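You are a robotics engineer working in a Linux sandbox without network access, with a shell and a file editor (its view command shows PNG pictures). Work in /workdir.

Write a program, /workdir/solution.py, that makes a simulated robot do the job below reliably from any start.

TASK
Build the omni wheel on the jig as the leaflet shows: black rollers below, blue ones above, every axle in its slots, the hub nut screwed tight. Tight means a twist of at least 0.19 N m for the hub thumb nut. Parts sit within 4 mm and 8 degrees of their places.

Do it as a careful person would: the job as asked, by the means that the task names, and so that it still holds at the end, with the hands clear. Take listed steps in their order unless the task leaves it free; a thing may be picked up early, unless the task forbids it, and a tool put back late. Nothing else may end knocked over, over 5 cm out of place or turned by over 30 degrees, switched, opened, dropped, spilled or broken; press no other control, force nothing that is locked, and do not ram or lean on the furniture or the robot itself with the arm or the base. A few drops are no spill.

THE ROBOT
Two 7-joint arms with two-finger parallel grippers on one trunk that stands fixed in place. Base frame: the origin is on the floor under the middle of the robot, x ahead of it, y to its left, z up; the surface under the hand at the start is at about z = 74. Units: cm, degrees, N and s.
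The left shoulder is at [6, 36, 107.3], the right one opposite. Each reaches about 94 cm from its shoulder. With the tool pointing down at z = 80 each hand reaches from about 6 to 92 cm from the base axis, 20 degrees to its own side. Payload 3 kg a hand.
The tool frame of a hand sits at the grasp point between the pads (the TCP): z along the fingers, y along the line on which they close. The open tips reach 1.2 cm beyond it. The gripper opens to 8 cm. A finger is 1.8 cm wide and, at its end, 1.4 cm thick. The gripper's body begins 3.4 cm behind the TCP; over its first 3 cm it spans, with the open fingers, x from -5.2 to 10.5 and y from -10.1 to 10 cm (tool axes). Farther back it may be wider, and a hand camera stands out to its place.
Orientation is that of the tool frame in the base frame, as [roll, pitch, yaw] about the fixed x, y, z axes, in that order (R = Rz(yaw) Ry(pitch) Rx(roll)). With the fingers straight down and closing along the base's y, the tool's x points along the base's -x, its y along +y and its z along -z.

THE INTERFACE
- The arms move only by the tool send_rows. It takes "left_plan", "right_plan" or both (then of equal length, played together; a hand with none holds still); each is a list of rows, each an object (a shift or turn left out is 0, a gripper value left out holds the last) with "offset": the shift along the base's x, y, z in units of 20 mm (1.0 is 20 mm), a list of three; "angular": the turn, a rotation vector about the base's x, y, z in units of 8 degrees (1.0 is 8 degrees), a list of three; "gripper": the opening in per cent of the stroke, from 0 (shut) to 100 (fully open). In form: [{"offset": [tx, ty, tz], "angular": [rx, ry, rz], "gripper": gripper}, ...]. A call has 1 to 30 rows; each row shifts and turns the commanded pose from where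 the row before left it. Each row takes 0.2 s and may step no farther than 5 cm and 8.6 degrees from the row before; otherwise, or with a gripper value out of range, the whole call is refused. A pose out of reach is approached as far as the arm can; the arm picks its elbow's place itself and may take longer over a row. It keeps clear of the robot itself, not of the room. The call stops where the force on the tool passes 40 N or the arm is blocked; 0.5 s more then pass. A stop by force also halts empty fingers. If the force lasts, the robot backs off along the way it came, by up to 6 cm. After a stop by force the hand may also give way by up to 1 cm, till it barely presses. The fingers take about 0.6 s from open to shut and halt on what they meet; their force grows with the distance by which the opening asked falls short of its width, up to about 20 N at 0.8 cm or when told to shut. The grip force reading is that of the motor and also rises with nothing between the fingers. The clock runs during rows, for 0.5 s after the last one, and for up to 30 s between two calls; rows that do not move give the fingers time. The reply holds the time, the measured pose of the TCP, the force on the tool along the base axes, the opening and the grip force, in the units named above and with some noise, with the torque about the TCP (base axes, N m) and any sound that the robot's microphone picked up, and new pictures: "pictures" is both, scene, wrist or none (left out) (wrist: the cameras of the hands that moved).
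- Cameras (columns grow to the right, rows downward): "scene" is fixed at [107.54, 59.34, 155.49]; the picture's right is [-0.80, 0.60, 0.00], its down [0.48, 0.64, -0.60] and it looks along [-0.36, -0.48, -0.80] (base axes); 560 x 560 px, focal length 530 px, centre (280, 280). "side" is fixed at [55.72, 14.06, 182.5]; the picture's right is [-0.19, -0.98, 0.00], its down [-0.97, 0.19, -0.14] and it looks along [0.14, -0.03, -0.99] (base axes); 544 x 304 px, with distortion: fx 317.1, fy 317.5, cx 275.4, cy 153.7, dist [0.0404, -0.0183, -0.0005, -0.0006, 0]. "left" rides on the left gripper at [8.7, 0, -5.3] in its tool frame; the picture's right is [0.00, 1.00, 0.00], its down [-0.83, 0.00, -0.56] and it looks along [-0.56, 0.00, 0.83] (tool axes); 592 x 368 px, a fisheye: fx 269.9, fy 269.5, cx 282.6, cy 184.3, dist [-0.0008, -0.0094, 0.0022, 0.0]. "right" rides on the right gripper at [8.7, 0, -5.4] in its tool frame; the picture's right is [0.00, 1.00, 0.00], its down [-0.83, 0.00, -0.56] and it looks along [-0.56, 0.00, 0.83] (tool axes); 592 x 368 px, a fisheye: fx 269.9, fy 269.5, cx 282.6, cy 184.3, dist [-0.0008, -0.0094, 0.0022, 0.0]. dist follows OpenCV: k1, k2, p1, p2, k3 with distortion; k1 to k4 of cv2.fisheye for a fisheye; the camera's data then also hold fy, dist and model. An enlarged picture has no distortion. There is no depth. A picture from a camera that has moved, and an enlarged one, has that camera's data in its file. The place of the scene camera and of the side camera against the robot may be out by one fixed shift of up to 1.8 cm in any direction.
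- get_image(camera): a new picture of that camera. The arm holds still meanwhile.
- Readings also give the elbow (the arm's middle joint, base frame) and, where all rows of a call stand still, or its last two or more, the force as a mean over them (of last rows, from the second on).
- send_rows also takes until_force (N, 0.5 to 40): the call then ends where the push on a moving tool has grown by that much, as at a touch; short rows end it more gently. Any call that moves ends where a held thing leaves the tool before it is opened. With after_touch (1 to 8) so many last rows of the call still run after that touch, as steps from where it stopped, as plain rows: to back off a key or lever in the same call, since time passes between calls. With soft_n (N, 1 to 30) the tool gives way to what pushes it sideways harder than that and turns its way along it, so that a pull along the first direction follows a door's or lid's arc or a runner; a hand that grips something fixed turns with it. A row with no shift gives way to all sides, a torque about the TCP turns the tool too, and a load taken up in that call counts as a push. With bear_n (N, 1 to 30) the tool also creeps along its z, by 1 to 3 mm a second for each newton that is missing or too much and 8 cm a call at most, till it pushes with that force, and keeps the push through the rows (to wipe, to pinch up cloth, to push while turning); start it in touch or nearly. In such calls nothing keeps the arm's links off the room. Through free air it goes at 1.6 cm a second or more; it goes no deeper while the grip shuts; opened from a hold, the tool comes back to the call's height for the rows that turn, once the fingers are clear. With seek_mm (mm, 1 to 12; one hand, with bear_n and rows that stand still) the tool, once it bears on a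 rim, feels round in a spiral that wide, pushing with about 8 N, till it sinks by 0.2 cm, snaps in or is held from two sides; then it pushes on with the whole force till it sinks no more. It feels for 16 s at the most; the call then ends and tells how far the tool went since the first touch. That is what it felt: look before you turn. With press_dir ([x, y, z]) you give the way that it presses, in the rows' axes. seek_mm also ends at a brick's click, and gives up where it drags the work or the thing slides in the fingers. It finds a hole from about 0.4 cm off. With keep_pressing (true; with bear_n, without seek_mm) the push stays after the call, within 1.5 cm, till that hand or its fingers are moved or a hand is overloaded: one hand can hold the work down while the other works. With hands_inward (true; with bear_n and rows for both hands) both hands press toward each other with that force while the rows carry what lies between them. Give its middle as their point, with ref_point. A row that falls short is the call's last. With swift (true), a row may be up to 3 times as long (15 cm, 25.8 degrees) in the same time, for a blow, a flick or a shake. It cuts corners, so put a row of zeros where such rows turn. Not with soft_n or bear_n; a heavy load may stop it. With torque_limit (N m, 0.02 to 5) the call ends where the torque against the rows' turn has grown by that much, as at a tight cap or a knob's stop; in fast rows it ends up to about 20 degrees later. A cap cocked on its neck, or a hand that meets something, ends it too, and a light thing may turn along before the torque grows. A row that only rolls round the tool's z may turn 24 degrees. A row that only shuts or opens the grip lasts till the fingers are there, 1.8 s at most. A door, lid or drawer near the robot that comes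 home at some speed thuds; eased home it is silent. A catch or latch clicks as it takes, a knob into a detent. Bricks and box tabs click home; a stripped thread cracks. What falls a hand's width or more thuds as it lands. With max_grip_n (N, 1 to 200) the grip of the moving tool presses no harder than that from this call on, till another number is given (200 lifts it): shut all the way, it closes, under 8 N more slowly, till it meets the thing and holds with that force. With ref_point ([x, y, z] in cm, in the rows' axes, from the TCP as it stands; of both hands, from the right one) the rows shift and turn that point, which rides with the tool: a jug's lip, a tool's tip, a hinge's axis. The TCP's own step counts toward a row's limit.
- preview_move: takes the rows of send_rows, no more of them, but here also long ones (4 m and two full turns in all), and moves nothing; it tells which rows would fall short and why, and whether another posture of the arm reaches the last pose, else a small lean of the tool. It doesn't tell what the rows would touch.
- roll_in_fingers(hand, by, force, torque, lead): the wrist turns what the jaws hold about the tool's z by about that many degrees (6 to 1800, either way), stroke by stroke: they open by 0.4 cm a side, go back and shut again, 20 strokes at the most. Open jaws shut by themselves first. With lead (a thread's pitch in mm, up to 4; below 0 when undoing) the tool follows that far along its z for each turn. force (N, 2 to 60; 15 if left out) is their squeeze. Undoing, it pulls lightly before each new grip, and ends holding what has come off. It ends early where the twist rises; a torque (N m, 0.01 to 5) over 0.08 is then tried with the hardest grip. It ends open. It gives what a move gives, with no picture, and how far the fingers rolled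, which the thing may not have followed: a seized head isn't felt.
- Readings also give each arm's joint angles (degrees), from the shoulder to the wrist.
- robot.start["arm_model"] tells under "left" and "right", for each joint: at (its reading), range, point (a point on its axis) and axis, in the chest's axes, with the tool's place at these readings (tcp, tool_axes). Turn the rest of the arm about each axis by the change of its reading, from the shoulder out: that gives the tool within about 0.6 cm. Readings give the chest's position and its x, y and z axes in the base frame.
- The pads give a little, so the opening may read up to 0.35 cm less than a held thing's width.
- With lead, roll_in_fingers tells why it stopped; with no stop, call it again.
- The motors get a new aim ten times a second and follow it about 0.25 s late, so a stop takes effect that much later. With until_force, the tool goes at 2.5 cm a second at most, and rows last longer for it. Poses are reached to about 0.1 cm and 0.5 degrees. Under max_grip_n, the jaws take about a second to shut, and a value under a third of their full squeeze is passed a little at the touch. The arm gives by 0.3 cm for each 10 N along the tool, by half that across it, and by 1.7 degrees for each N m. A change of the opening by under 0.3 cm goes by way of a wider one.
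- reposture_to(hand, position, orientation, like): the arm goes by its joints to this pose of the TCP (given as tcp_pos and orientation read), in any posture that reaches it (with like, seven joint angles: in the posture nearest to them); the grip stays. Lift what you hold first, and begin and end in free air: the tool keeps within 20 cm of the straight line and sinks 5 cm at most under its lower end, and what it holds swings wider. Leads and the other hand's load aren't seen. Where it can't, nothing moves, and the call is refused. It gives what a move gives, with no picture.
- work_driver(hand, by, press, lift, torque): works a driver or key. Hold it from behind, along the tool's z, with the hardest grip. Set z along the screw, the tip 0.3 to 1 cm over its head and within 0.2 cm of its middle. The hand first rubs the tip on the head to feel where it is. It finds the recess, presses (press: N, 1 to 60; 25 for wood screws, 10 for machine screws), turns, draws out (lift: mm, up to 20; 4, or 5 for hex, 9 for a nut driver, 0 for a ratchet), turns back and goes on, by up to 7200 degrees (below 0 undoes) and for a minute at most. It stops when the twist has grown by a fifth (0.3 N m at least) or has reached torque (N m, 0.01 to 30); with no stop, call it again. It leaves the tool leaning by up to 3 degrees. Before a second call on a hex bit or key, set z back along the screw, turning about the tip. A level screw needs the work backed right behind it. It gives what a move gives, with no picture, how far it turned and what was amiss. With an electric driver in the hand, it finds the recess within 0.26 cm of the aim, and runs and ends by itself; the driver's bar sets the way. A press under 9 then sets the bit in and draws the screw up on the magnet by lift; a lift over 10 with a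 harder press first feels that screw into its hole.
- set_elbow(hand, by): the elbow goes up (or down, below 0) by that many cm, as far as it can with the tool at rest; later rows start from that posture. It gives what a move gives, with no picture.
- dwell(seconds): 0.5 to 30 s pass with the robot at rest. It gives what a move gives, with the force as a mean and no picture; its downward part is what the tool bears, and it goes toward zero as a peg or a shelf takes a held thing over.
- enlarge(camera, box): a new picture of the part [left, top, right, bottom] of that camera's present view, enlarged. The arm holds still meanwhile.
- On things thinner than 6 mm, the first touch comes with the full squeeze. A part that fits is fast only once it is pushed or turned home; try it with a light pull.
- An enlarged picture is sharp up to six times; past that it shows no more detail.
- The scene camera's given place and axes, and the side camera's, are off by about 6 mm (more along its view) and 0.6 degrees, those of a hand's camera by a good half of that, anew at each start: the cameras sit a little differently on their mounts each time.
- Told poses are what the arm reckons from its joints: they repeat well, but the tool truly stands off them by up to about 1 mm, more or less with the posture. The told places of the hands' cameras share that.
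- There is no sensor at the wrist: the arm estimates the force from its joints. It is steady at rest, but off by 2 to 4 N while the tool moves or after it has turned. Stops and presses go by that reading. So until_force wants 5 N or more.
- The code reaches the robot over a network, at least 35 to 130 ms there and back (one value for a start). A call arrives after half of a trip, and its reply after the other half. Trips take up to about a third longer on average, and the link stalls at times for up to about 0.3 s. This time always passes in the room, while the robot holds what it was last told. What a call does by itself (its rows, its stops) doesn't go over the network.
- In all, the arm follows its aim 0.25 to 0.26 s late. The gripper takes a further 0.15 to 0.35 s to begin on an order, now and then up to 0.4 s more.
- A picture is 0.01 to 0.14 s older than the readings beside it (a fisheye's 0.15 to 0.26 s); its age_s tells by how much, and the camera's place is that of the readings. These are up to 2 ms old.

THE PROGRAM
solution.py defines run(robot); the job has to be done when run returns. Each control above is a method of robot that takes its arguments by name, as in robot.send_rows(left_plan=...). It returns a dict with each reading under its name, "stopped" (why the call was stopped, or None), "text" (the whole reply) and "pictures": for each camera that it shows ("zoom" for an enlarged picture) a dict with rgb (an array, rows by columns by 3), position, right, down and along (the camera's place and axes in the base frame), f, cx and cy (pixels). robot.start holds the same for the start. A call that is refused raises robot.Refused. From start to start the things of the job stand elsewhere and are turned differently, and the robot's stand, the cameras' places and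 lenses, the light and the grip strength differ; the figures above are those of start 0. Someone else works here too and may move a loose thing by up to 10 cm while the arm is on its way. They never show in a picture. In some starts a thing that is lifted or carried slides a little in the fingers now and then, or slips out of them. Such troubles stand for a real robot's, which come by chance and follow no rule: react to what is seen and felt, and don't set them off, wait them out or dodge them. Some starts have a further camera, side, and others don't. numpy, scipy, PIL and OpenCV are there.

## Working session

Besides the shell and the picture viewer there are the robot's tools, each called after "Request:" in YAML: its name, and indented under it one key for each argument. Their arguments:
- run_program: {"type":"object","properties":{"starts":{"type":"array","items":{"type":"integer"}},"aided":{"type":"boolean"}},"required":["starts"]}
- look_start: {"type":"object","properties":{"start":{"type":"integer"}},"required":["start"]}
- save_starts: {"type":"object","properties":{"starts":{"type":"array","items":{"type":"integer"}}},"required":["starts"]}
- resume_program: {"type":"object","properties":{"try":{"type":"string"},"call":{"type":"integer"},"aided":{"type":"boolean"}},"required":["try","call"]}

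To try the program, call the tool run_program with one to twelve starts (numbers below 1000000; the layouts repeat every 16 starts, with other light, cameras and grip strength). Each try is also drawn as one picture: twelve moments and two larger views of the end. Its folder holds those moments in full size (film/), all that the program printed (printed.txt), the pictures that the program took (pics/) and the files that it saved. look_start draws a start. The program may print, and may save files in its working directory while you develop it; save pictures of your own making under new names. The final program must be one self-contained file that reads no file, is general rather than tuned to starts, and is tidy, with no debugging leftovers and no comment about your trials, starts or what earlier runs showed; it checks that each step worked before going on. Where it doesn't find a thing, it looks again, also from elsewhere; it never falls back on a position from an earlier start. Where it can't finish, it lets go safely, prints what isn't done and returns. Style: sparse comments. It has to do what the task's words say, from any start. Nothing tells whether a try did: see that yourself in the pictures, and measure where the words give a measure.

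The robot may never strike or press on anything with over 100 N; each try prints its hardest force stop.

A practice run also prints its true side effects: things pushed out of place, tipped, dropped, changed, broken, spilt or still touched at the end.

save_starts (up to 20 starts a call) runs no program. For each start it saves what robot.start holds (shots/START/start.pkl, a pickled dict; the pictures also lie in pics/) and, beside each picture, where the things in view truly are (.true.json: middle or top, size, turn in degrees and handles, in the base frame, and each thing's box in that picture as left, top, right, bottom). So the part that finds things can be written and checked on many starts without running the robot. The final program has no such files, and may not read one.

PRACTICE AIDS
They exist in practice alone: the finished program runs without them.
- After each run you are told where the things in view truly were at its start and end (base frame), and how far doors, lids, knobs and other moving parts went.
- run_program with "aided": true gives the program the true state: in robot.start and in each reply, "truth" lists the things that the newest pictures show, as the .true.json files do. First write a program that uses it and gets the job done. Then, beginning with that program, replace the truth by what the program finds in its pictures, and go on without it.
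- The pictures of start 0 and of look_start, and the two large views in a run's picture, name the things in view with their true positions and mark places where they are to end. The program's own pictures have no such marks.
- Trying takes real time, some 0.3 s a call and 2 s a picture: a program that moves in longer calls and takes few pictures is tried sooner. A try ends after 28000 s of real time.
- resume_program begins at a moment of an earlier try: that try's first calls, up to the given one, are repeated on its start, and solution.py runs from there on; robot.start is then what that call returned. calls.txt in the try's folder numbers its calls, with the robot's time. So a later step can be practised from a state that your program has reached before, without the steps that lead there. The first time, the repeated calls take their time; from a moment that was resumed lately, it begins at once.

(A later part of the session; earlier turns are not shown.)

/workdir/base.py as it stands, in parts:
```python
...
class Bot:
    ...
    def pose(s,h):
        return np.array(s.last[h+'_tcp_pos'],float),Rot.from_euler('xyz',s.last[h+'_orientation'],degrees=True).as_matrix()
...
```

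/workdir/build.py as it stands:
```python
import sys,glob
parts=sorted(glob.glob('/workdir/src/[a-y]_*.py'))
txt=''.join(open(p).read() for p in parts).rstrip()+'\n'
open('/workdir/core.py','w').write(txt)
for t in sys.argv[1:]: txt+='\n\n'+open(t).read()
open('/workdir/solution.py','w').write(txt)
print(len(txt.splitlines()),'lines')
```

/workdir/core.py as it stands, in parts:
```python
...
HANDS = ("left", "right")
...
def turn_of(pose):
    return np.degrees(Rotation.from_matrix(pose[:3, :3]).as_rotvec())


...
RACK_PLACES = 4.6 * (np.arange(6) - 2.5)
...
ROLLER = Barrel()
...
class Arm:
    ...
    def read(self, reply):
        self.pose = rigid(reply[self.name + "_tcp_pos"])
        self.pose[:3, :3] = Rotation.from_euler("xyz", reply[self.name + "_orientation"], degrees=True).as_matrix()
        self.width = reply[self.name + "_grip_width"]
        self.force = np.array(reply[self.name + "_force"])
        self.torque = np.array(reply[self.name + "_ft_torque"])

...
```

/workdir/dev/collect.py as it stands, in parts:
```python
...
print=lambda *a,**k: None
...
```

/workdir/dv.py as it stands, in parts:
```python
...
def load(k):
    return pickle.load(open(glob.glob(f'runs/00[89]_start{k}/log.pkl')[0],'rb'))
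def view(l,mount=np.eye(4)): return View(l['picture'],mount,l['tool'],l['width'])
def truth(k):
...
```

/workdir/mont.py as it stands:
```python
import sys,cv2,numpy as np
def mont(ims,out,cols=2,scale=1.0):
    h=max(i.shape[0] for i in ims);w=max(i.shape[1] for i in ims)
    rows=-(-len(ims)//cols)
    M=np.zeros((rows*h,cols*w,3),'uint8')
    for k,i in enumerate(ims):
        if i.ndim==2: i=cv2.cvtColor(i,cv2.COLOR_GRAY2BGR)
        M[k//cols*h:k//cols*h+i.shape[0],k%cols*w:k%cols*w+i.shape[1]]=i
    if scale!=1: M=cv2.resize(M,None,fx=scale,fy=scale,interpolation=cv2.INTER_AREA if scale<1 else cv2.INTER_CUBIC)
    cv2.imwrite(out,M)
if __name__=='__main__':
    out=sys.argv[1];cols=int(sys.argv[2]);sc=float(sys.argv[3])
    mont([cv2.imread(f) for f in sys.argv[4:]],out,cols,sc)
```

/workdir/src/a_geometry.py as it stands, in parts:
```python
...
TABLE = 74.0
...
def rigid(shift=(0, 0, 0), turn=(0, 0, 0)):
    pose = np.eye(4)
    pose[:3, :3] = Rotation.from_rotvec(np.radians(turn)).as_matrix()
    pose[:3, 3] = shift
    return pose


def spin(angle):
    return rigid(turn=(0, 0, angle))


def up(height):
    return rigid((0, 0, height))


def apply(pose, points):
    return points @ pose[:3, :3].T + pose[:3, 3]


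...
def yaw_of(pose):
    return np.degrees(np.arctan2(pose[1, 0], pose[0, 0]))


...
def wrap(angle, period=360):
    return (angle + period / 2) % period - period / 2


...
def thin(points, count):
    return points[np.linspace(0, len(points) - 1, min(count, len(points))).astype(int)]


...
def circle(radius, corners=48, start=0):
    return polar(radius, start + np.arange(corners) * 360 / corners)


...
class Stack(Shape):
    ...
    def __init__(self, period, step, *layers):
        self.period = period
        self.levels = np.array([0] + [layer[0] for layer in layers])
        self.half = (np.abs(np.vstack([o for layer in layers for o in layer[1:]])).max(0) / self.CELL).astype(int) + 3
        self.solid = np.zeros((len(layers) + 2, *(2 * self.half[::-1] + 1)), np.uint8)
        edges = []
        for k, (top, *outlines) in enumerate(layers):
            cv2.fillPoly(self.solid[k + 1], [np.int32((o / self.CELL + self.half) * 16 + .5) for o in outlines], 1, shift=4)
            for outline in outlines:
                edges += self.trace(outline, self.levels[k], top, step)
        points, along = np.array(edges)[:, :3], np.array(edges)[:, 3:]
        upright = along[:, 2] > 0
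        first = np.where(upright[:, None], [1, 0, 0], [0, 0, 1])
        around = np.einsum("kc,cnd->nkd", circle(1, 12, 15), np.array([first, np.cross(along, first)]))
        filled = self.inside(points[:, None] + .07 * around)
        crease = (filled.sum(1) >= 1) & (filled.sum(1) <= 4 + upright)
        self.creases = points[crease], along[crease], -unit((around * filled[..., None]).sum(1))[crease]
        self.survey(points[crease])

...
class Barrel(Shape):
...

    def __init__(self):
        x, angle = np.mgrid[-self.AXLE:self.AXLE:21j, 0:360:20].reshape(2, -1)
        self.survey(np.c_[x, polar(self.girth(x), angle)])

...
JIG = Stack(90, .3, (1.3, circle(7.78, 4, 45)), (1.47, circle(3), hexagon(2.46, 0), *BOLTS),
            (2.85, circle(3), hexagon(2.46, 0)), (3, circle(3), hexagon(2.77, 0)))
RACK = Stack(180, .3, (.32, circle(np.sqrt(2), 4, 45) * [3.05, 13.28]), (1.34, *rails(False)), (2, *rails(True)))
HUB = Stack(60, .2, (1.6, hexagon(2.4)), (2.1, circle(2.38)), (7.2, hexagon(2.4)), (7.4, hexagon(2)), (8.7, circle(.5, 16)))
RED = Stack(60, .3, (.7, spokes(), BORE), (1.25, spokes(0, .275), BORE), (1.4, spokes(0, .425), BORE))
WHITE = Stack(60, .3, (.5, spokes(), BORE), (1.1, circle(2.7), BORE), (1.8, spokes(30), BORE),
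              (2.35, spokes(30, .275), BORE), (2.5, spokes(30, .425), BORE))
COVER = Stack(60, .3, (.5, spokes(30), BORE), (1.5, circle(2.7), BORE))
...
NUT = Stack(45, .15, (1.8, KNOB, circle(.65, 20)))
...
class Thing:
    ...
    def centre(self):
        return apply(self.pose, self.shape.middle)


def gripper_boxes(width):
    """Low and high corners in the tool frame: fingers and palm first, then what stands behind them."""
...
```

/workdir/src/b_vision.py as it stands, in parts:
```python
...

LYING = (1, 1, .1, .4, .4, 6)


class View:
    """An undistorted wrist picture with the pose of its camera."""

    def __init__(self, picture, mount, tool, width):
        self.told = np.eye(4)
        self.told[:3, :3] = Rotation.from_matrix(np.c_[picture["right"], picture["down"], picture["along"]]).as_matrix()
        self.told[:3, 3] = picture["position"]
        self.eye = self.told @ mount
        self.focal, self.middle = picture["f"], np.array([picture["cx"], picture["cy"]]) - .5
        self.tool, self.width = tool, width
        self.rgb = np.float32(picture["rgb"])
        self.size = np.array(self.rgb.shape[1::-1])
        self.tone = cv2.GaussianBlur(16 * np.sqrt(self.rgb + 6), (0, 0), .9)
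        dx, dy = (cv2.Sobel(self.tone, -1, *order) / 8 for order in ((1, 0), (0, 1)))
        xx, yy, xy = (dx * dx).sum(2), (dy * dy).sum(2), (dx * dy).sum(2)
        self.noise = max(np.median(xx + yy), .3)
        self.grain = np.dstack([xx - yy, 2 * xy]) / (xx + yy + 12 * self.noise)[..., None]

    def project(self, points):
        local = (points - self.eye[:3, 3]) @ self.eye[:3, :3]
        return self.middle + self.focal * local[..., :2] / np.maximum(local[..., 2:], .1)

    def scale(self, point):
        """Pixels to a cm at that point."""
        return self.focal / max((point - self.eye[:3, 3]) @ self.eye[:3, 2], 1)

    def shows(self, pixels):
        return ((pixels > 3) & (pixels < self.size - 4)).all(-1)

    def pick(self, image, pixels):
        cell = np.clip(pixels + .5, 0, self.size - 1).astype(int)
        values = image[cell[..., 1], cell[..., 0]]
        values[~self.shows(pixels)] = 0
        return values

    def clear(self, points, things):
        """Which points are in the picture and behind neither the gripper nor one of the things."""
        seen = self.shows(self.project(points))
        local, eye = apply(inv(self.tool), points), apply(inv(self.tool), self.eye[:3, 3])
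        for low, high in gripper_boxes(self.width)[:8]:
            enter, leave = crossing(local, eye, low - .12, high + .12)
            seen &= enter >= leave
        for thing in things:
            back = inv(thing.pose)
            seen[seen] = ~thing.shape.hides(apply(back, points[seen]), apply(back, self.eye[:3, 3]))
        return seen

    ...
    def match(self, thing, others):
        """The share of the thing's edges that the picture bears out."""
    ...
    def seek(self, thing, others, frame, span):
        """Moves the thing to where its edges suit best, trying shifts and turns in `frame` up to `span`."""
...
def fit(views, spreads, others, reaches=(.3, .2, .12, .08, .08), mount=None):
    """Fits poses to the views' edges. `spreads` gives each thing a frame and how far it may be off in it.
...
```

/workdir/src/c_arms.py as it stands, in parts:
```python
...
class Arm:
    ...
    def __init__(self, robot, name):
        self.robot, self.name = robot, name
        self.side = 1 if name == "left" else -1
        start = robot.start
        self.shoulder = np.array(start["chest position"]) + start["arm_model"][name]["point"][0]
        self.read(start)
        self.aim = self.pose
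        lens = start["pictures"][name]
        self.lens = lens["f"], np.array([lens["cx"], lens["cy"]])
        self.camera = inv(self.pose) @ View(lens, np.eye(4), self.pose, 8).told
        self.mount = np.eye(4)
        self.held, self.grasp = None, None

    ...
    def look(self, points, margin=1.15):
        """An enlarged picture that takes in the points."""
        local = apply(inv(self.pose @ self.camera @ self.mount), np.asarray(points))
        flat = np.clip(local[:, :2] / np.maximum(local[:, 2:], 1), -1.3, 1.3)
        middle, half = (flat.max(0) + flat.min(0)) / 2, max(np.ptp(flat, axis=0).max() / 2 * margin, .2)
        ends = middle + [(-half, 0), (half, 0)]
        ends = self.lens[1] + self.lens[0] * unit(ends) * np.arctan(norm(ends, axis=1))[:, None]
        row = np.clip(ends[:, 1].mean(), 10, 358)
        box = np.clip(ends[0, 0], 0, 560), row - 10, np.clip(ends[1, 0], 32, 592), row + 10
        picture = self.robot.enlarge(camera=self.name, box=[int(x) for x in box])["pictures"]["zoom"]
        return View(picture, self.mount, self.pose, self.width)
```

```bash
cd /workdir; python3 - <<'E'
s=open('src/b_vision.py').read()
s=s.replace('''LYING = (1, 1, .1, .4, .4, 6)
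''','''LYING = (1, 1, .1, .4, .4, 6)

# Bounds on log(red / green), log(blue / green) and log brightness, each less that of the table.
COLOURS = {
    "table": ((-.08, -.09, -1.2), (.055, .065, .6)),
    "red": ((.6, -.4, -2), (3, .4, 1)),
    "yellow": ((.1, -3, -1.2), (.6, -.6, 1)),
    "blue": ((-1, .4, -1.6), (-.15, 2, .5)),
    "black": ((.03, .02, -3), (.3, .3, -.7)),
    "grey": ((.04, .05, -1.2), (.25, .25, .1)),
    "pale": ((.05, -.05, -.5), (.22, .2, 1)),
}
''')
s=s.replace('''    def clear(self, points, things):''','''    def tints(self):
        light = np.log(cv2.GaussianBlur(self.rgb, (0, 0), 1.2) + 8)
        return np.dstack([light[..., 0] - light[..., 1], light[..., 2] - light[..., 1], light.mean(2)])

    def ground(self):
        """The table's tint: the middle one of the greener spots on it."""
        pixels = self.project(table_grid(1, (58, 90), (-50, 50)))
        tints = self.pick(self.tints(), pixels[self.shows(pixels)])
        return np.median(tints[tints[:, 0] < np.percentile(tints[:, 0], 60)], 0)

    def coloured(self, colour, ground):
        low, high = np.array(COLOURS[colour]) + ground
        return np.float32(cv2.inRange(self.tints(), low, high) > 0)

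    def covered(self, things, grow=0):
        """The pixels that the things and the fingers take up."""
        mask = np.zeros(self.rgb.shape[:2], np.uint8)
        corners = [apply(self.tool, np.array(list(itertools.product(*box.T)))) for box in gripper_boxes(self.width)[:6]]
        for points in [thing.cloud() for thing in things] + corners:
            outline = cv2.convexHull(np.int32(np.clip(self.project(points), -3000, 3000)))
            cv2.fillConvexPoly(mask, outline, 1)
            cv2.polylines(mask, [outline], True, 1, 1 + int(2 * grow * min(self.scale(points[0]), 30)))
        return mask > 0

    def clear(self, points, things):''')
s=s.replace('''class View:''','''def table_grid(step, xs=(52, 104), ys=(-62, 66)):
    return np.mgrid[xs[0]:xs[1]:step, ys[0]:ys[1]:step, TABLE:TABLE + 1].reshape(3, -1).T


class View:''')
s+='''
def upright_frame(thing):
    return rigid(thing.centre())


def find(view, thing, others, ground):
    """Looks for the thing anywhere on the table. Returns the best match and its pose."""
    shape, taken = thing.shape, view.covered(others)
    own = view.coloured(thing.colour, ground) * ~taken
    bare = np.maximum(view.coloured("table", ground), taken)
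    places = table_grid(np.clip(shape.radius / 6, .5, .9))
    places = places[view.shows(view.project(places))]
    pitch = np.degrees(1.5 / shape.radius)
    guesses = [spin(yaw) @ rest for rest, period in shape.rests for yaw in np.arange(0, period, pitch)]
    scores = np.zeros((len(guesses), len(places)))
    for score, guess in zip(scores, guesses):
        cloud, ways = apply(guess, shape.cloud), np.c_[circle(1, 16), np.zeros(16)]
        around = cloud[(cloud @ ways.T).argmax(0)] + 1.2 * ways
        tops = apply(guess, thin(shape.tops, 47))
        likely = np.flatnonzero(view.pick(own, view.project(places[:, None] + thin(tops, 7))).sum(1) >= 3)
        score[likely] = view.pick(own, view.project(places[likely, None] + tops)).mean(1)
        score[likely] *= 1 + view.pick(bare, view.project(places[likely, None] + around)).mean(1)
    best = 0, None
    for _ in range(5):
        guess, place = np.unravel_index(scores.argmax(), scores.shape)
        if scores[guess, place] < .7 or best[0] > .75:
            break
        scores[:, norm(places - places[place], axis=1) < 2.2] = 0
        trial = Thing(thing.name, shape, thing.colour, rigid(places[place]) @ guesses[guess])
        view.seek(trial, others, upright_frame(trial), (1.5, 1.5, 0, 0, 0, min(pitch, shape.period / 2)))
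        fit([view], {trial: (upright_frame(trial), (1, 1, .4, .4, .4, 6))}, others)
        points = apply(trial.pose, shape.tops)
        seen = view.clear(points + (0, 0, .1), others)
        if seen.mean() > .7 and view.pick(own, view.project(points[seen])).mean() > .4:
            best = max(best, (view.match(trial, others), trial.pose), key=lambda found: found[0])
    return best

'''
open('src/b_vision.py','w').write(s)
s=open('src/a_geometry.py').read()
s=s.replace('''        self.period = period
''','''        self.period, self.rests = period, [(np.eye(4), period)]
''')
s=s.replace('''    def __init__(self):
        x, angle''','''    def __init__(self):
        self.rests = [(up(self.BELLY), 180)]
        x, angle''')
open('src/a_geometry.py','w').write(s)
E
python3 build.py; cat > t_find.py <<'E'
from dv import *
import sys
for k in map(int,sys.argv[1:]):
    T=truth(k); t0=time.time(); out=[]
    for l in load(k):
        if l['tag']!='survey': continue
        v=view(l); g=v.ground(); known=[]; row=''
        for n,sh,c in (('red',RED,'red'),('yellow',COVER,'yellow'),('jig',JIG,'grey'),('white',WHITE,'pale'),('rack',RACK,'grey'),('hub',HUB,'pale'),('nut',NUT,'black')):
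            t=Thing(n,sh,c); q,p=find(v,t,known,g)
            if p is None: continue
            t.pose=p
            if n=='nut': e=f'({p[0,3]:.0f},{p[1,3]:.0f})'
            else:
                ref=min([x for m,x in T.items() if m.endswith(n)],key=lambda x:norm(x.pose[:3,3]-p[:3,3]))
                d=norm(ref.pose[:2,3]-p[:2,3]); a=wrap(yaw_of(p)-yaw_of(ref.pose),sh.period); e='' if d<1.2 and abs(a)<5 else f'!({d:.1f},{a:.0f})'
            row+=f' {n}:{q:.2f}{e}'
            if q>.45: known.append(t)
        out.append(row)
    print(k,round(time.time()-t0),'|'.join(out))
E
export OMP_NUM_THREADS=1; python3 t_find.py $(seq 16 23) > /tmp/o1 & python3 t_find.py $(seq 24 31) > /tmp/o2; wait; cat /tmp/o1 /tmp/o2
```

```text
578 lines
16 8  red:0.87 yellow:0.93 jig:0.33!(0.8,24) white:0.12!(35.0,9) rack:0.78 hub:0.28!(30.1,-22) nut:0.26(78,14)| red:0.85 jig:0.84 white:0.83 rack:0.64!(13.2,0) hub:0.70 nut:0.29(62,29)| jig:0.20!(64.6,-2) white:0.84 rack:0.26!(50.1,90) hub:0.22!(30.5,-30) nut:0.59(88,-32)| red:0.27!(3.4,-30) jig:0.64 white:0.87 rack:0.54!(4.4,0) hub:0.22!(29.9,-13)
17 5  red:0.86 yellow:0.94 jig:0.40!(0.6,10) white:0.20!(39.6,27) rack:0.78 hub:0.28!(58.3,20) nut:0.24(80,14)| red:0.89 jig:0.79 white:0.87 rack:0.61!(4.1,0) hub:0.30!(36.7,28)| jig:0.21!(64.7,-4) white:0.19!(4.7,27) rack:0.25!(52.6,-89) hub:0.77 nut:0.67(72,-23)| jig:0.81 white:0.83 rack:0.57!(4.9,0) hub:0.77 nut:0.68(72,-23)
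18 6  red:0.78 yellow:0.90 jig:0.31!(24.6,0) white:0.14!(35.8,-20) rack:0.64 hub:0.37!(61.8,15) nut:0.26(83,13)| red:0.81 jig:0.77 white:0.81 rack:0.52!(4.0,0) hub:0.26!(43.7,21)| jig:0.19!(67.2,33) white:0.30!(0.3,-18) rack:0.22!(50.1,90) hub:0.78 nut:0.74(82,-24)| jig:0.86 white:0.83 rack:0.65 hub:0.27!(23.8,27) nut:0.66(82,-24)
19 6  red:0.18!(2.2,22) yellow:0.93 jig:0.47!(57.4,-0) white:0.19!(50.2,4) hub:0.33!(62.9,8) nut:0.44(62,15)| red:0.88 yellow:0.93 jig:0.82 white:0.17!(51.1,15) rack:0.80 hub:0.28!(48.3,2)| jig:0.25!(30.1,-2) white:0.88 rack:0.43 hub:0.77 nut:0.67(75,-46)| red:0.91 jig:0.83 white:0.87 rack:0.77 hub:0.33!(29.9,11) nut:0.32(62,5)
20 6  red:0.90 yellow:0.93 jig:0.44!(25.0,-0) white:0.18!(38.0,-2) rack:0.79 hub:0.35!(57.9,-9) nut:0.41(105,18)| red:0.89 yellow:0.18!(1.7,-14) jig:0.79 white:0.87 rack:0.81 hub:0.31!(25.1,-22)| jig:0.14!(62.2,-41) white:0.78 rack:0.19!(47.9,90) hub:0.62 nut:0.58(90,-36)| red:0.22!(2.9,24) jig:0.33 white:0.82 rack:0.68 hub:0.22!(21.5,-5) nut:0.33(82,0)
21 6  red:0.88 yellow:0.91 jig:0.37!(27.5,0) white:0.25!(72.3,23) rack:0.75 hub:0.33!(53.8,-9) nut:0.26(82,9)| red:0.90 yellow:0.96 jig:0.70 white:0.85 rack:0.63!(4.6,-0) hub:0.28!(34.1,17)| jig:0.25!(29.4,-4) white:0.86 rack:0.16!(51.5,79) hub:0.65 nut:0.55(80,-33)| jig:0.77 white:0.83 rack:0.52!(9.4,-0) hub:0.75 nut:0.76(80,-33)
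22 6  red:0.84 yellow:0.87 jig:0.45!(30.4,0) white:0.21!(75.5,-5) rack:0.23!(46.7,1) hub:0.20!(104.2,23) nut:0.51(62,15)| red:0.87 yellow:0.91 jig:0.78 white:0.16!(37.8,-29) rack:0.77 hub:0.24!(55.7,19)| jig:0.16!(27.4,11) white:0.85 hub:0.73 nut:0.60(93,-32)| red:0.91 jig:0.74 white:0.86 rack:0.76 hub:0.79 nut:0.36(62,4)
23 6  red:0.90 yellow:0.88 jig:0.81 white:0.18!(32.7,6) rack:0.69 hub:0.27!(60.6,-18)| red:0.90 jig:0.71 white:0.87 rack:0.56!(13.8,0) hub:0.28!(44.8,-21) nut:0.36(62,32)| jig:0.23!(67.7,3) white:0.24!(53.6,8) rack:0.26!(49.1,-90) hub:0.76 nut:0.61(82,-22)| jig:0.81 white:0.86 rack:0.55!(3.9,0) hub:0.66 nut:0.60(83,-22)
24 7  red:0.82 yellow:0.86 jig:0.40!(56.7,0) white:0.21!(77.4,3) rack:0.27!(49.0,1) hub:0.16!(87.1,-2) nut:0.37(62,15)| red:0.89 yellow:0.89 jig:0.76 white:0.17!(41.6,-30) rack:0.75 hub:0.28!(54.0,-3)| jig:0.18!(25.8,-2) white:0.85 rack:0.59!(5.2,-0) hub:0.72 nut:0.68(68,-45)| red:0.89 jig:0.80 white:0.84 rack:0.53!(13.7,-0) hub:0.29!(35.0,-6)
25 5  red:0.83 yellow:0.86 jig:0.39!(30.0,-0) rack:0.56 hub:0.12!(52.0,2)| red:0.86 jig:0.78 white:0.18!(35.2,-12) rack:0.49 hub:0.37!(10.3,25)| jig:0.44!(30.2,0) white:0.84 hub:0.74 nut:0.66(82,-37)| red:0.15!(2.7,28) jig:0.86 white:0.88 rack:0.54 hub:0.76 nut:0.68(82,-38)
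26 6  red:0.89 yellow:0.88 jig:0.42!(29.6,0) white:0.19!(41.5,11) rack:0.52!(4.5,0) hub:0.26!(67.7,8) nut:0.33(81,9)| red:0.86 yellow:0.88 jig:0.71 white:0.81 rack:0.63 hub:0.20!(50.0,14)| white:0.84 hub:0.72 nut:0.84(61,-35)| jig:0.78 white:0.85 rack:0.67 hub:0.69 nut:0.35(62,9)
27 7  red:0.94 yellow:0.94 jig:0.34!(0.5,-12) white:0.15!(42.0,22) rack:0.65!(4.7,0) hub:0.31!(46.6,6) nut:0.32(64,19)| red:0.92 jig:0.38!(0.7,-23) white:0.86 rack:0.17!(15.1,66) hub:0.28!(28.0,2) nut:0.65(71,7)| jig:0.17!(64.3,-35) white:0.31!(52.8,27) rack:0.20!(49.8,-88) hub:0.75 nut:0.29(61,-50)| jig:0.37!(0.2,22) white:0.87 rack:0.61 hub:0.76 nut:0.67(70,8)
28 6  red:0.79 yellow:0.84 jig:0.28!(56.5,-6) white:0.14!(47.4,-16) rack:0.28!(47.0,-1) hub:0.25!(61.9,-10) nut:0.31(64,22)| red:0.83 yellow:0.88 jig:0.75 white:0.12!(28.1,-1) rack:0.80 hub:0.30!(41.2,-28)| jig:0.24!(27.5,-2) white:0.87 rack:0.61!(3.3,-0) hub:0.77 nut:0.67(72,-38)| red:0.86 jig:0.85 white:0.86 rack:0.63!(13.4,-0) hub:0.29!(22.9,20) nut:0.27(62,9)
29 6  red:0.91 yellow:0.96 jig:0.45!(29.6,0) rack:0.79 hub:0.27!(55.5,-26) nut:0.35(83,7)| red:0.88 yellow:0.95 jig:0.86 white:0.15!(18.9,-18) rack:0.63!(9.5,0) hub:0.22!(38.4,-25) nut:0.34(62,28)| jig:0.16!(63.6,45) white:0.20!(2.8,-24) hub:0.72 nut:0.73(64,-34)| red:0.84 jig:0.76 white:0.82 rack:0.68 hub:0.69 nut:0.34(62,8)
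30 6  red:0.90 yellow:0.93 jig:0.41!(30.2,-0) white:0.24!(74.4,-8) rack:0.54!(4.8,-0) hub:0.14!(80.0,27) nut:0.29(82,9)| red:0.87 jig:0.74 white:0.85 rack:0.64 hub:0.29!(42.7,-8)| jig:0.21!(63.6,-41) white:0.84 hub:0.74 nut:0.69(79,-35)| red:0.20!(3.1,23) jig:0.90 white:0.86 rack:0.68 hub:0.31!(24.4,13) nut:0.68(79,-35)
31 6  red:0.90 yellow:0.88 jig:0.42!(28.7,0) white:0.17!(73.1,30) rack:0.28!(47.2,0) hub:0.09!(87.4,3) nut:0.42(63,15)| red:0.91 jig:0.81 white:0.20!(29.4,-0) rack:0.79 hub:0.29!(48.6,11)| jig:0.27!(30.6,-1) white:0.84 hub:0.60 nut:0.63(75,-34)| jig:0.66 white:0.82 rack:0.67 hub:0.69 nut:0.64(75,-34)
```

```bash
cd /workdir; python3 - <<'E'
s=open('src/b_vision.py').read()
i=s.index('def find(view')
s=s[:i]+'''def likely_poses(views, thing, others):
    """Poses on the table at which the thing's colour fills its outline and bare table lies around it."""
    shape, maps = thing.shape, []
    for view in views:
        taken = view.covered(others)
        own = view.coloured(thing.colour) * ~taken
        maps.append(np.dstack([own, np.maximum(view.coloured("table"), taken), 1 - view.covered([])]).astype(np.float32))

    def shares(places, points):
        votes = sum(view.pick(image, view.project(places[:, None] + points)) for view, image in zip(views, maps))
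        return (votes[..., :2] / np.maximum(votes[..., 2:], 1)).mean(1)

    places = table_grid(np.clip(shape.radius / 6, .5, .9))
    guesses = [spin(yaw) @ rest for rest, period in shape.rests for yaw in np.arange(0, period, np.degrees(1.5 / shape.radius))]
    scores = np.zeros((len(guesses), len(places)))
    for score, guess in zip(scores, guesses):
        cloud, ways = apply(guess, shape.cloud), np.c_[circle(1, 16), np.zeros(16)]
        around = cloud[(cloud @ ways.T).argmax(0)] + 1.2 * ways
        around = np.vstack([around, (around + np.roll(around, 1, 0)) / 2])
        tops = apply(guess, thin(shape.tops, 47))
        near = np.flatnonzero(shares(places, thin(tops, 5))[:, 0] > .35)
        score[near] = shares(places[near], tops)[:, 0] * (1 + shares(places[near], around)[:, 1])
    for _ in range(6):
        guess, place = np.unravel_index(scores.argmax(), scores.shape)
        if scores[guess, place] < .6:
            return
        scores[:, norm(places - places[place], axis=1) < 2.2] = 0
        yield rigid(places[place]) @ guesses[guess]


def find(views, thing, others):
    """Looks for the thing anywhere on the table. Returns the best match and its pose."""
    best, shape = (0, None), thing.shape
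    for guess in likely_poses(views, thing, others):
        for view in views:
            trial = Thing(thing.name, shape, thing.colour, guess)
            if view.clear(apply(guess, shape.tops) + (0, 0, .1), others).mean() < .7:
                continue
            view.seek(trial, others, upright_frame(trial), (1.6, 1.6, 0, 0, 0, min(86 / shape.radius, shape.period / 2)))
            fit([view], {trial: (upright_frame(trial), (1, 1, .4, .4, .4, 6))}, others)
            if view.share(trial, others) > .4:
                best = max(best, (view.match(trial, others), trial.pose), key=lambda found: found[0])
        if best[0] > .58:
            break
    return best

'''
s=s.replace('''    def tints(self):
        light = np.log(cv2.GaussianBlur(self.rgb, (0, 0), 1.2) + 8)
        return np.dstack([light[..., 0] - light[..., 1], light[..., 2] - light[..., 1], light.mean(2)])

    def ground(self):
        """The table's tint: the middle one of the greener spots on it."""
        pixels = self.project(table_grid(1, (58, 90), (-50, 50)))
        tints = self.pick(self.tints(), pixels[self.shows(pixels)])
        return np.median(tints[tints[:, 0] < np.percentile(tints[:, 0], 60)], 0)

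    def coloured(self, colour, ground):
        low, high = np.array(COLOURS[colour]) + ground
        return np.float32(cv2.inRange(self.tints(), low, high) > 0)
''','''    def table_tint(self):
        """The middle tint of the greener spots on the table."""
        pixels = self.project(table_grid(1, (58, 90), (-50, 50)))
        tints = self.pick(self.tints, pixels[self.shows(pixels)])
        return np.median(tints[tints[:, 0] < np.percentile(tints[:, 0], 60)], 0)

    def coloured(self, colour):
        if colour == "any":
            return ~self.coloured("table")
        return cv2.inRange(self.tints, *(np.array(COLOURS[colour]) + self.ground)) > 0

    def share(self, thing, others):
        """How much of the thing's top has its colour here."""
        points = apply(thing.pose, thing.shape.tops)
        points = points[self.clear(points + (0, 0, .1), [thing] + others)]
        return self.pick(self.coloured(thing.colour), self.project(points)).sum() / max(len(points), 5)
''')
s=s.replace("def __init__(self, picture, mount, tool, width):","def __init__(self, picture, mount, tool, width, ground=None):")
s=s.replace('''(xx + yy + 12 * self.noise)[..., None]
''','''(xx + yy + 12 * self.noise)[..., None]
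        light = np.log(cv2.GaussianBlur(self.rgb, (0, 0), 1.2) + 8)
        self.tints = np.dstack([light[..., 0] - light[..., 1], light[..., 2] - light[..., 1], light.mean(2)])
        self.ground = self.table_tint() if ground is None else ground
''')
open('src/b_vision.py','w').write(s)
s=open('src/c_arms.py').read()
s=s.replace("self.camera = inv(self.pose) @ View(lens, np.eye(4), self.pose, 8).told\n        self.mount = np.eye(4)","self.camera = inv(self.pose) @ camera_pose(lens)\n        self.mount, self.ground = np.eye(4), None")
s=s.replace("        return View(picture, self.mount, self.pose, self.width)","        view = View(picture, self.mount, self.pose, self.width, self.ground)\n        self.ground = view.ground\n        return view")
open('src/c_arms.py','w').write(s)
s=open('src/b_vision.py').read()
s=s.replace('''        self.told = np.eye(4)
        self.told[:3, :3] = Rotation.from_matrix(np.c_[picture["right"], picture["down"], picture["along"]]).as_matrix()
        self.told[:3, 3] = picture["position"]
''','''        self.told = camera_pose(picture)
''')
s=s.replace('''class View:''','''def camera_pose(picture):
    pose = rigid(picture["position"])
    pose[:3, :3] = Rotation.from_matrix(np.c_[picture["right"], picture["down"], picture["along"]]).as_matrix()
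    return pose


class View:''')
open('src/b_vision.py','w').write(s)
E
python3 build.py; sed -i "s/def view(l,mount=np.eye(4)): return View(l\['picture'\],mount,l\['tool'\],l\['width'\])/def view(l,mount=np.eye(4),g=None): return View(l['picture'],mount,l['tool'],l['width'],g)/" dv.py
cat > t_find.py <<'E'
from dv import *
import sys
for k in map(int,sys.argv[1:]):
    T=truth(k); t0=time.time(); L=load(k)
    V=[view(l) for l in L if l['tag']=='survey']; known=[]; row=''
    for n,sh,c in (('red',RED,'red'),('yellow',COVER,'yellow'),('jig',JIG,'grey'),('white',WHITE,'pale'),('rack',RACK,'any'),('rack',RACK,'any'),('hub',HUB,'pale'),('nut',NUT,'black')):
        t=Thing(n,sh,c); q,p=find(V,t,known)
        if p is None: row+=f' {n}:NONE'; continue
        t.pose=p
        if n=='nut': e=f'({p[0,3]:.0f},{p[1,3]:.0f})'
        else:
            ref=min([x for m,x in T.items() if m.endswith(n)],key=lambda x:norm(x.pose[:3,3]-p[:3,3]))
            d=norm(ref.pose[:2,3]-p[:2,3]); a=wrap(yaw_of(p)-yaw_of(ref.pose),sh.period); e='' if d<1.2 and abs(a)<5 else f'!({d:.1f},{a:.0f})'
        row+=f' {n}:{q:.2f}{e}'
        known.append(t)
    print(k,round(time.time()-t0),row)
    for hand in HANDS:
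        t0=time.time()
        rack=[t for t in known if t.name=='rack']; rack=max(rack,key=lambda t:t.pose[1,3]*(1 if hand=='left' else -1))
        rollers=[Thing('r',ROLLER,'black') for y in RACK_PLACES]
        C=[view(l,g=V[0].ground) for l in L if l['tag']=='cal' and l['hand']==hand]
        def setr():
            for r,y in zip(rollers,RACK_PLACES): r.pose=rack.pose@rigid((0,y,1.6))
        setr()
        # coarse: per view offsets
        offs=[]
        for v in C:
            tr=Thing('rack',RACK,'any',rack.pose); v.seek(tr,rollers,upright_frame(tr),(1.5,1.5,0,0,0,2)); offs.append(tr.pose[:2,3]-rack.pose[:2,3])
        rack.pose=rigid((*(rack.pose[:2,3]+np.mean(offs,0)),74),(0,0,yaw_of(rack.pose))); setr()
        m=fit(C,{rack:(upright_frame(rack),(1,1,.1,.05,.05,3))},rollers,(.8,.6,.5,.3,.2,.12,.08,.08,.06),np.eye(4)); setr()
        ref=T['blackrack' if hand=='left' else 'bluerack']
        print('   ',hand,round(time.time()-t0,1),m[:3,3],turn_of(m),'rack err',rack.pose[:3,3]-ref.pose[:3,3],round(wrap(yaw_of(rack.pose),180),2),np.array([v.match(rack,rollers) for v in C]),np.abs(offs).max().round(2))
E
export OMP_NUM_THREADS=1; python3 t_find.py $(seq 16 23) > /tmp/o1 & python3 t_find.py $(seq 24 31) > /tmp/o2; wait; cat /tmp/o1 /tmp/o2
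```

```text
604 lines
16 9  red:0.87 yellow:0.92 jig:0.81 white:0.87 rack:0.32!(38.2,-0) rack:0.80 hub:0.23!(24.7,-2) nut:0.60(88,-32)
    left 0.4 [-0.14  0.1  -0.27] [-0.07 -0.22  0.31] rack err [ 0.17  0.12 -0.01] -0.26 [0.36 0.88 0.83 0.63] 1.0
    right 0.2 [0. 0. 0.] [0. 0. 0.] rack err [37.41  7.84  0.  ] -0.03 [0 0 0 0] 0.0
17 10  red:0.89 yellow:0.94 jig:0.80 white:0.87 rack:0.34!(39.1,5) rack:0.23!(39.9,-36) hub:0.30!(39.0,26) nut:0.68(72,-23)
    left 0.2 [0. 0. 0.] [0. 0. 0.] rack err [39.85  0.84  0.  ] -36.42 [0 0 0 0] 0.0
    right 0.2 [0. 0. 0.] [0. 0. 0.] rack err [38.6   6.07  0.  ] 5.5 [0 0 0 0] 0.0
18 10  red:0.80 yellow:0.91 jig:0.86 white:0.83 rack:0.59!(1.3,0) rack:0.72 hub:0.32!(24.1,28) nut:0.73(82,-24)
    left 0.4 [-0.24 -0.05 -0.08] [ 0.19  0.02 -0.17] rack err [ 0.09  0.08 -0.03] 0.5 [0.37 0.41 0.32 0.34] 1.5
    right 0.4 [-0.03 -0.06 -0.01] [-0.01  0.27 -0.34] rack err [ 0.08 -0.18 -0.03] 0.32 [0.77 0.88 0.86 0.71] 1.5
19 11  red:0.91 yellow:0.93 jig:0.83 white:0.18!(27.8,8) rack:0.21!(36.5,-4) rack:0.68 hub:0.25!(29.7,4) nut:0.68(75,-46)
    left 0.2 [0. 0. 0.] [0. 0. 0.] rack err [36.32  3.86  0.  ] -4.39 [0 0 0 0] 0.0
    right 0.3 [-0.22  0.17  0.42] [ 0.6   0.02 -0.25] rack err [-0.01 -0.18  0.1 ] 0.09 [0.78 0.84 0.71 0.73] 0.75
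20 10  red:0.90 yellow:0.93 jig:0.79 white:0.87 rack:0.38!(41.1,-8) rack:0.65 hub:0.34!(58.0,-16) nut:0.60(90,-36)
    left 0.2 [0. 0. 0.] [0. 0. 0.] rack err [ 38.36 -14.72   0.  ] -7.89 [0 0 0 0] 0.0
    right 0.5 [-0.13  0.07 -0.39] [ 0.4  -0.5  -0.27] rack err [ 0.04  0.08 -0.  ] 0.19 [0.74 0.83 0.66 0.63] 1.0
21 11  red:0.90 yellow:0.96 jig:0.72 white:0.23!(29.6,-11) rack:0.35!(44.0,76) rack:0.76 hub:0.27!(27.9,14) nut:0.67(80,-33)
    left 0.4 [-0.13 -0.11  0.39] [0.01 0.15 0.05] rack err [ 0.06 -0.01  0.02] 0.05 [0.84 0.9  0.88 0.7 ] 0.5
    right 0.2 [0. 0. 0.] [0. 0. 0.] rack err [ 42.8  -10.24   0.  ] 75.51 [0 0 0 0] 0.0
22 12  red:0.91 yellow:0.91 jig:0.77 white:0.19!(21.4,24) rack:0.33!(37.0,-5) rack:0.20!(48.2,-89) hub:0.26!(55.7,13) nut:0.61(93,-32)
    left 0.2 [0. 0. 0.] [0. 0. 0.] rack err [36.92 31.02  0.  ] -88.59 [0 0 0 0] 0.0
    right 0.2 [0. 0. 0.] [0. 0. 0.] rack err [34.73 19.23  0.  ] -4.78 [0 0 0 0] 0.0
23 11  red:0.90 yellow:0.88 jig:0.82 white:0.23!(30.6,13) rack:0.35!(37.4,3) rack:0.69 hub:0.31!(36.0,-23) nut:0.61(82,-22)
    left 0.4 [ 0.23  0.25 -0.44] [0.24 0.07 0.43] rack err [ 0.06 -0.08  0.03] -0.23 [0.91 0.87 0.21 0.66] 0.5
    right 0.2 [0. 0. 0.] [0. 0. 0.] rack err [37.28  2.36  0.  ] 3.47 [0 0 0 0] 0.0
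24 13  red:0.89 yellow:0.89 jig:0.79 white:0.17!(30.1,15) rack:0.26!(41.3,70) rack:0.37!(40.8,-90) hub:0.24!(53.4,8) nut:0.68(68,-45)
    left 0.2 [0. 0. 0.] [0. 0. 0.] rack err [26.57 30.94  0.  ] -89.51 [0 0 0 0] 0.0
    right 0.2 [0. 0. 0.] [0. 0. 0.] rack err [41.02 26.77  0.  ] 70.35 [0 0 0 0] 0.0
25 11  red:0.85 yellow:0.87 jig:0.81 white:0.18!(20.2,22) rack:0.37!(37.7,-4) rack:0.52 hub:0.27!(34.7,-28) nut:0.69(82,-38)
    left 0.4 [ 0.14 -0.09 -0.03] [0.23 0.11 0.02] rack err [-0.04  0.05  0.01] -0.26 [0.36 0.29 0.45 0.38] 0.5
    right 0.2 [0. 0. 0.] [0. 0. 0.] rack err [36.11 10.71  0.  ] -3.93 [0 0 0 0] 0.0
26 10  red:0.88 yellow:0.88 jig:0.81 white:0.85 rack:0.32!(38.9,-6) rack:0.31!(40.1,-6) hub:0.72 nut:0.84(61,-35)
    left 0.2 [0. 0. 0.] [0. 0. 0.] rack err [38.6   4.96  0.  ] -5.56 [0 0 0 0] 0.0
    right 0.2 [0. 0. 0.] [0. 0. 0.] rack err [37.86 13.11  0.  ] -5.62 [0 0 0 0] 0.0
27 10  red:0.94 yellow:0.94 jig:0.86 white:0.18!(27.5,15) rack:0.28!(35.3,-10) rack:0.77 hub:0.83 nut:0.66(70,8)
    left 0.2 [0. 0. 0.] [0. 0. 0.] rack err [35.24  1.84  0.  ] -10.11 [0 0 0 0] 0.0
    right 0.2 [0. 0. 0.] [0. 0. 0.] rack err [ 0.11 32.06  0.  ] 0.22 [0 0 0 0] 0.0
28 11  red:0.86 yellow:0.87 jig:0.85 white:0.20!(36.4,4) rack:0.82 rack:0.24!(51.9,90) hub:0.29!(29.9,23) nut:0.65(72,-38)
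    left 0.2 [0. 0. 0.] [0. 0. 0.] rack err [41.98 30.6   0.  ] 89.69 [0 0 0 0] 0.0
    right 0.4 [ 0.2  -0.12  0.2 ] [ 0.19  0.34 -0.27] rack err [-0.08  0.01 -0.05] 0.2 [0.73 0.9  0.86 0.7 ] 1.25
29 10  red:0.91 yellow:0.96 jig:0.86 white:0.82 rack:0.37!(40.0,0) rack:0.75 hub:0.32!(45.3,-25) nut:0.72(64,-34)
    left 0.5 [0.2  0.19 0.15] [0.44 0.13 0.28] rack err [-0.01 -0.09  0.06] 0.07 [0.89 0.88 0.27 0.66] 1.0
    right 0.2 [0. 0. 0.] [0. 0. 0.] rack err [39.3   7.35  0.  ] 0.19 [0 0 0 0] 0.0
30 11  red:0.90 yellow:0.93 jig:0.85 white:0.86 rack:0.38!(39.2,5) rack:0.68 hub:0.32!(42.8,-7) nut:0.70(79,-35)
    left 0.4 [ 0.04 -0.14  0.18] [ 0.01 -0.04  0.  ] rack err [0.2  0.07 0.03] -0.12 [0.76 0.9  0.87 0.4 ] 0.5
    right 0.2 [0. 0. 0.] [0. 0. 0.] rack err [38.8   5.54  0.  ] 4.8 [0 0 0 0] 0.0
31 11  red:0.91 yellow:0.88 jig:0.82 white:0.22!(29.8,-4) rack:0.29!(42.8,10) rack:0.67 hub:0.27!(51.9,17) nut:0.65(75,-34)
    left 0.2 [0. 0. 0.] [0. 0. 0.] rack err [ -0.14 -32.12   0.  ] -0.03 [0 0 0 0] 0.0
    right 0.2 [0. 0. 0.] [0. 0. 0.] rack err [42.43 -5.57  0.  ] 10.25 [0 0 0 0] 0.0
```

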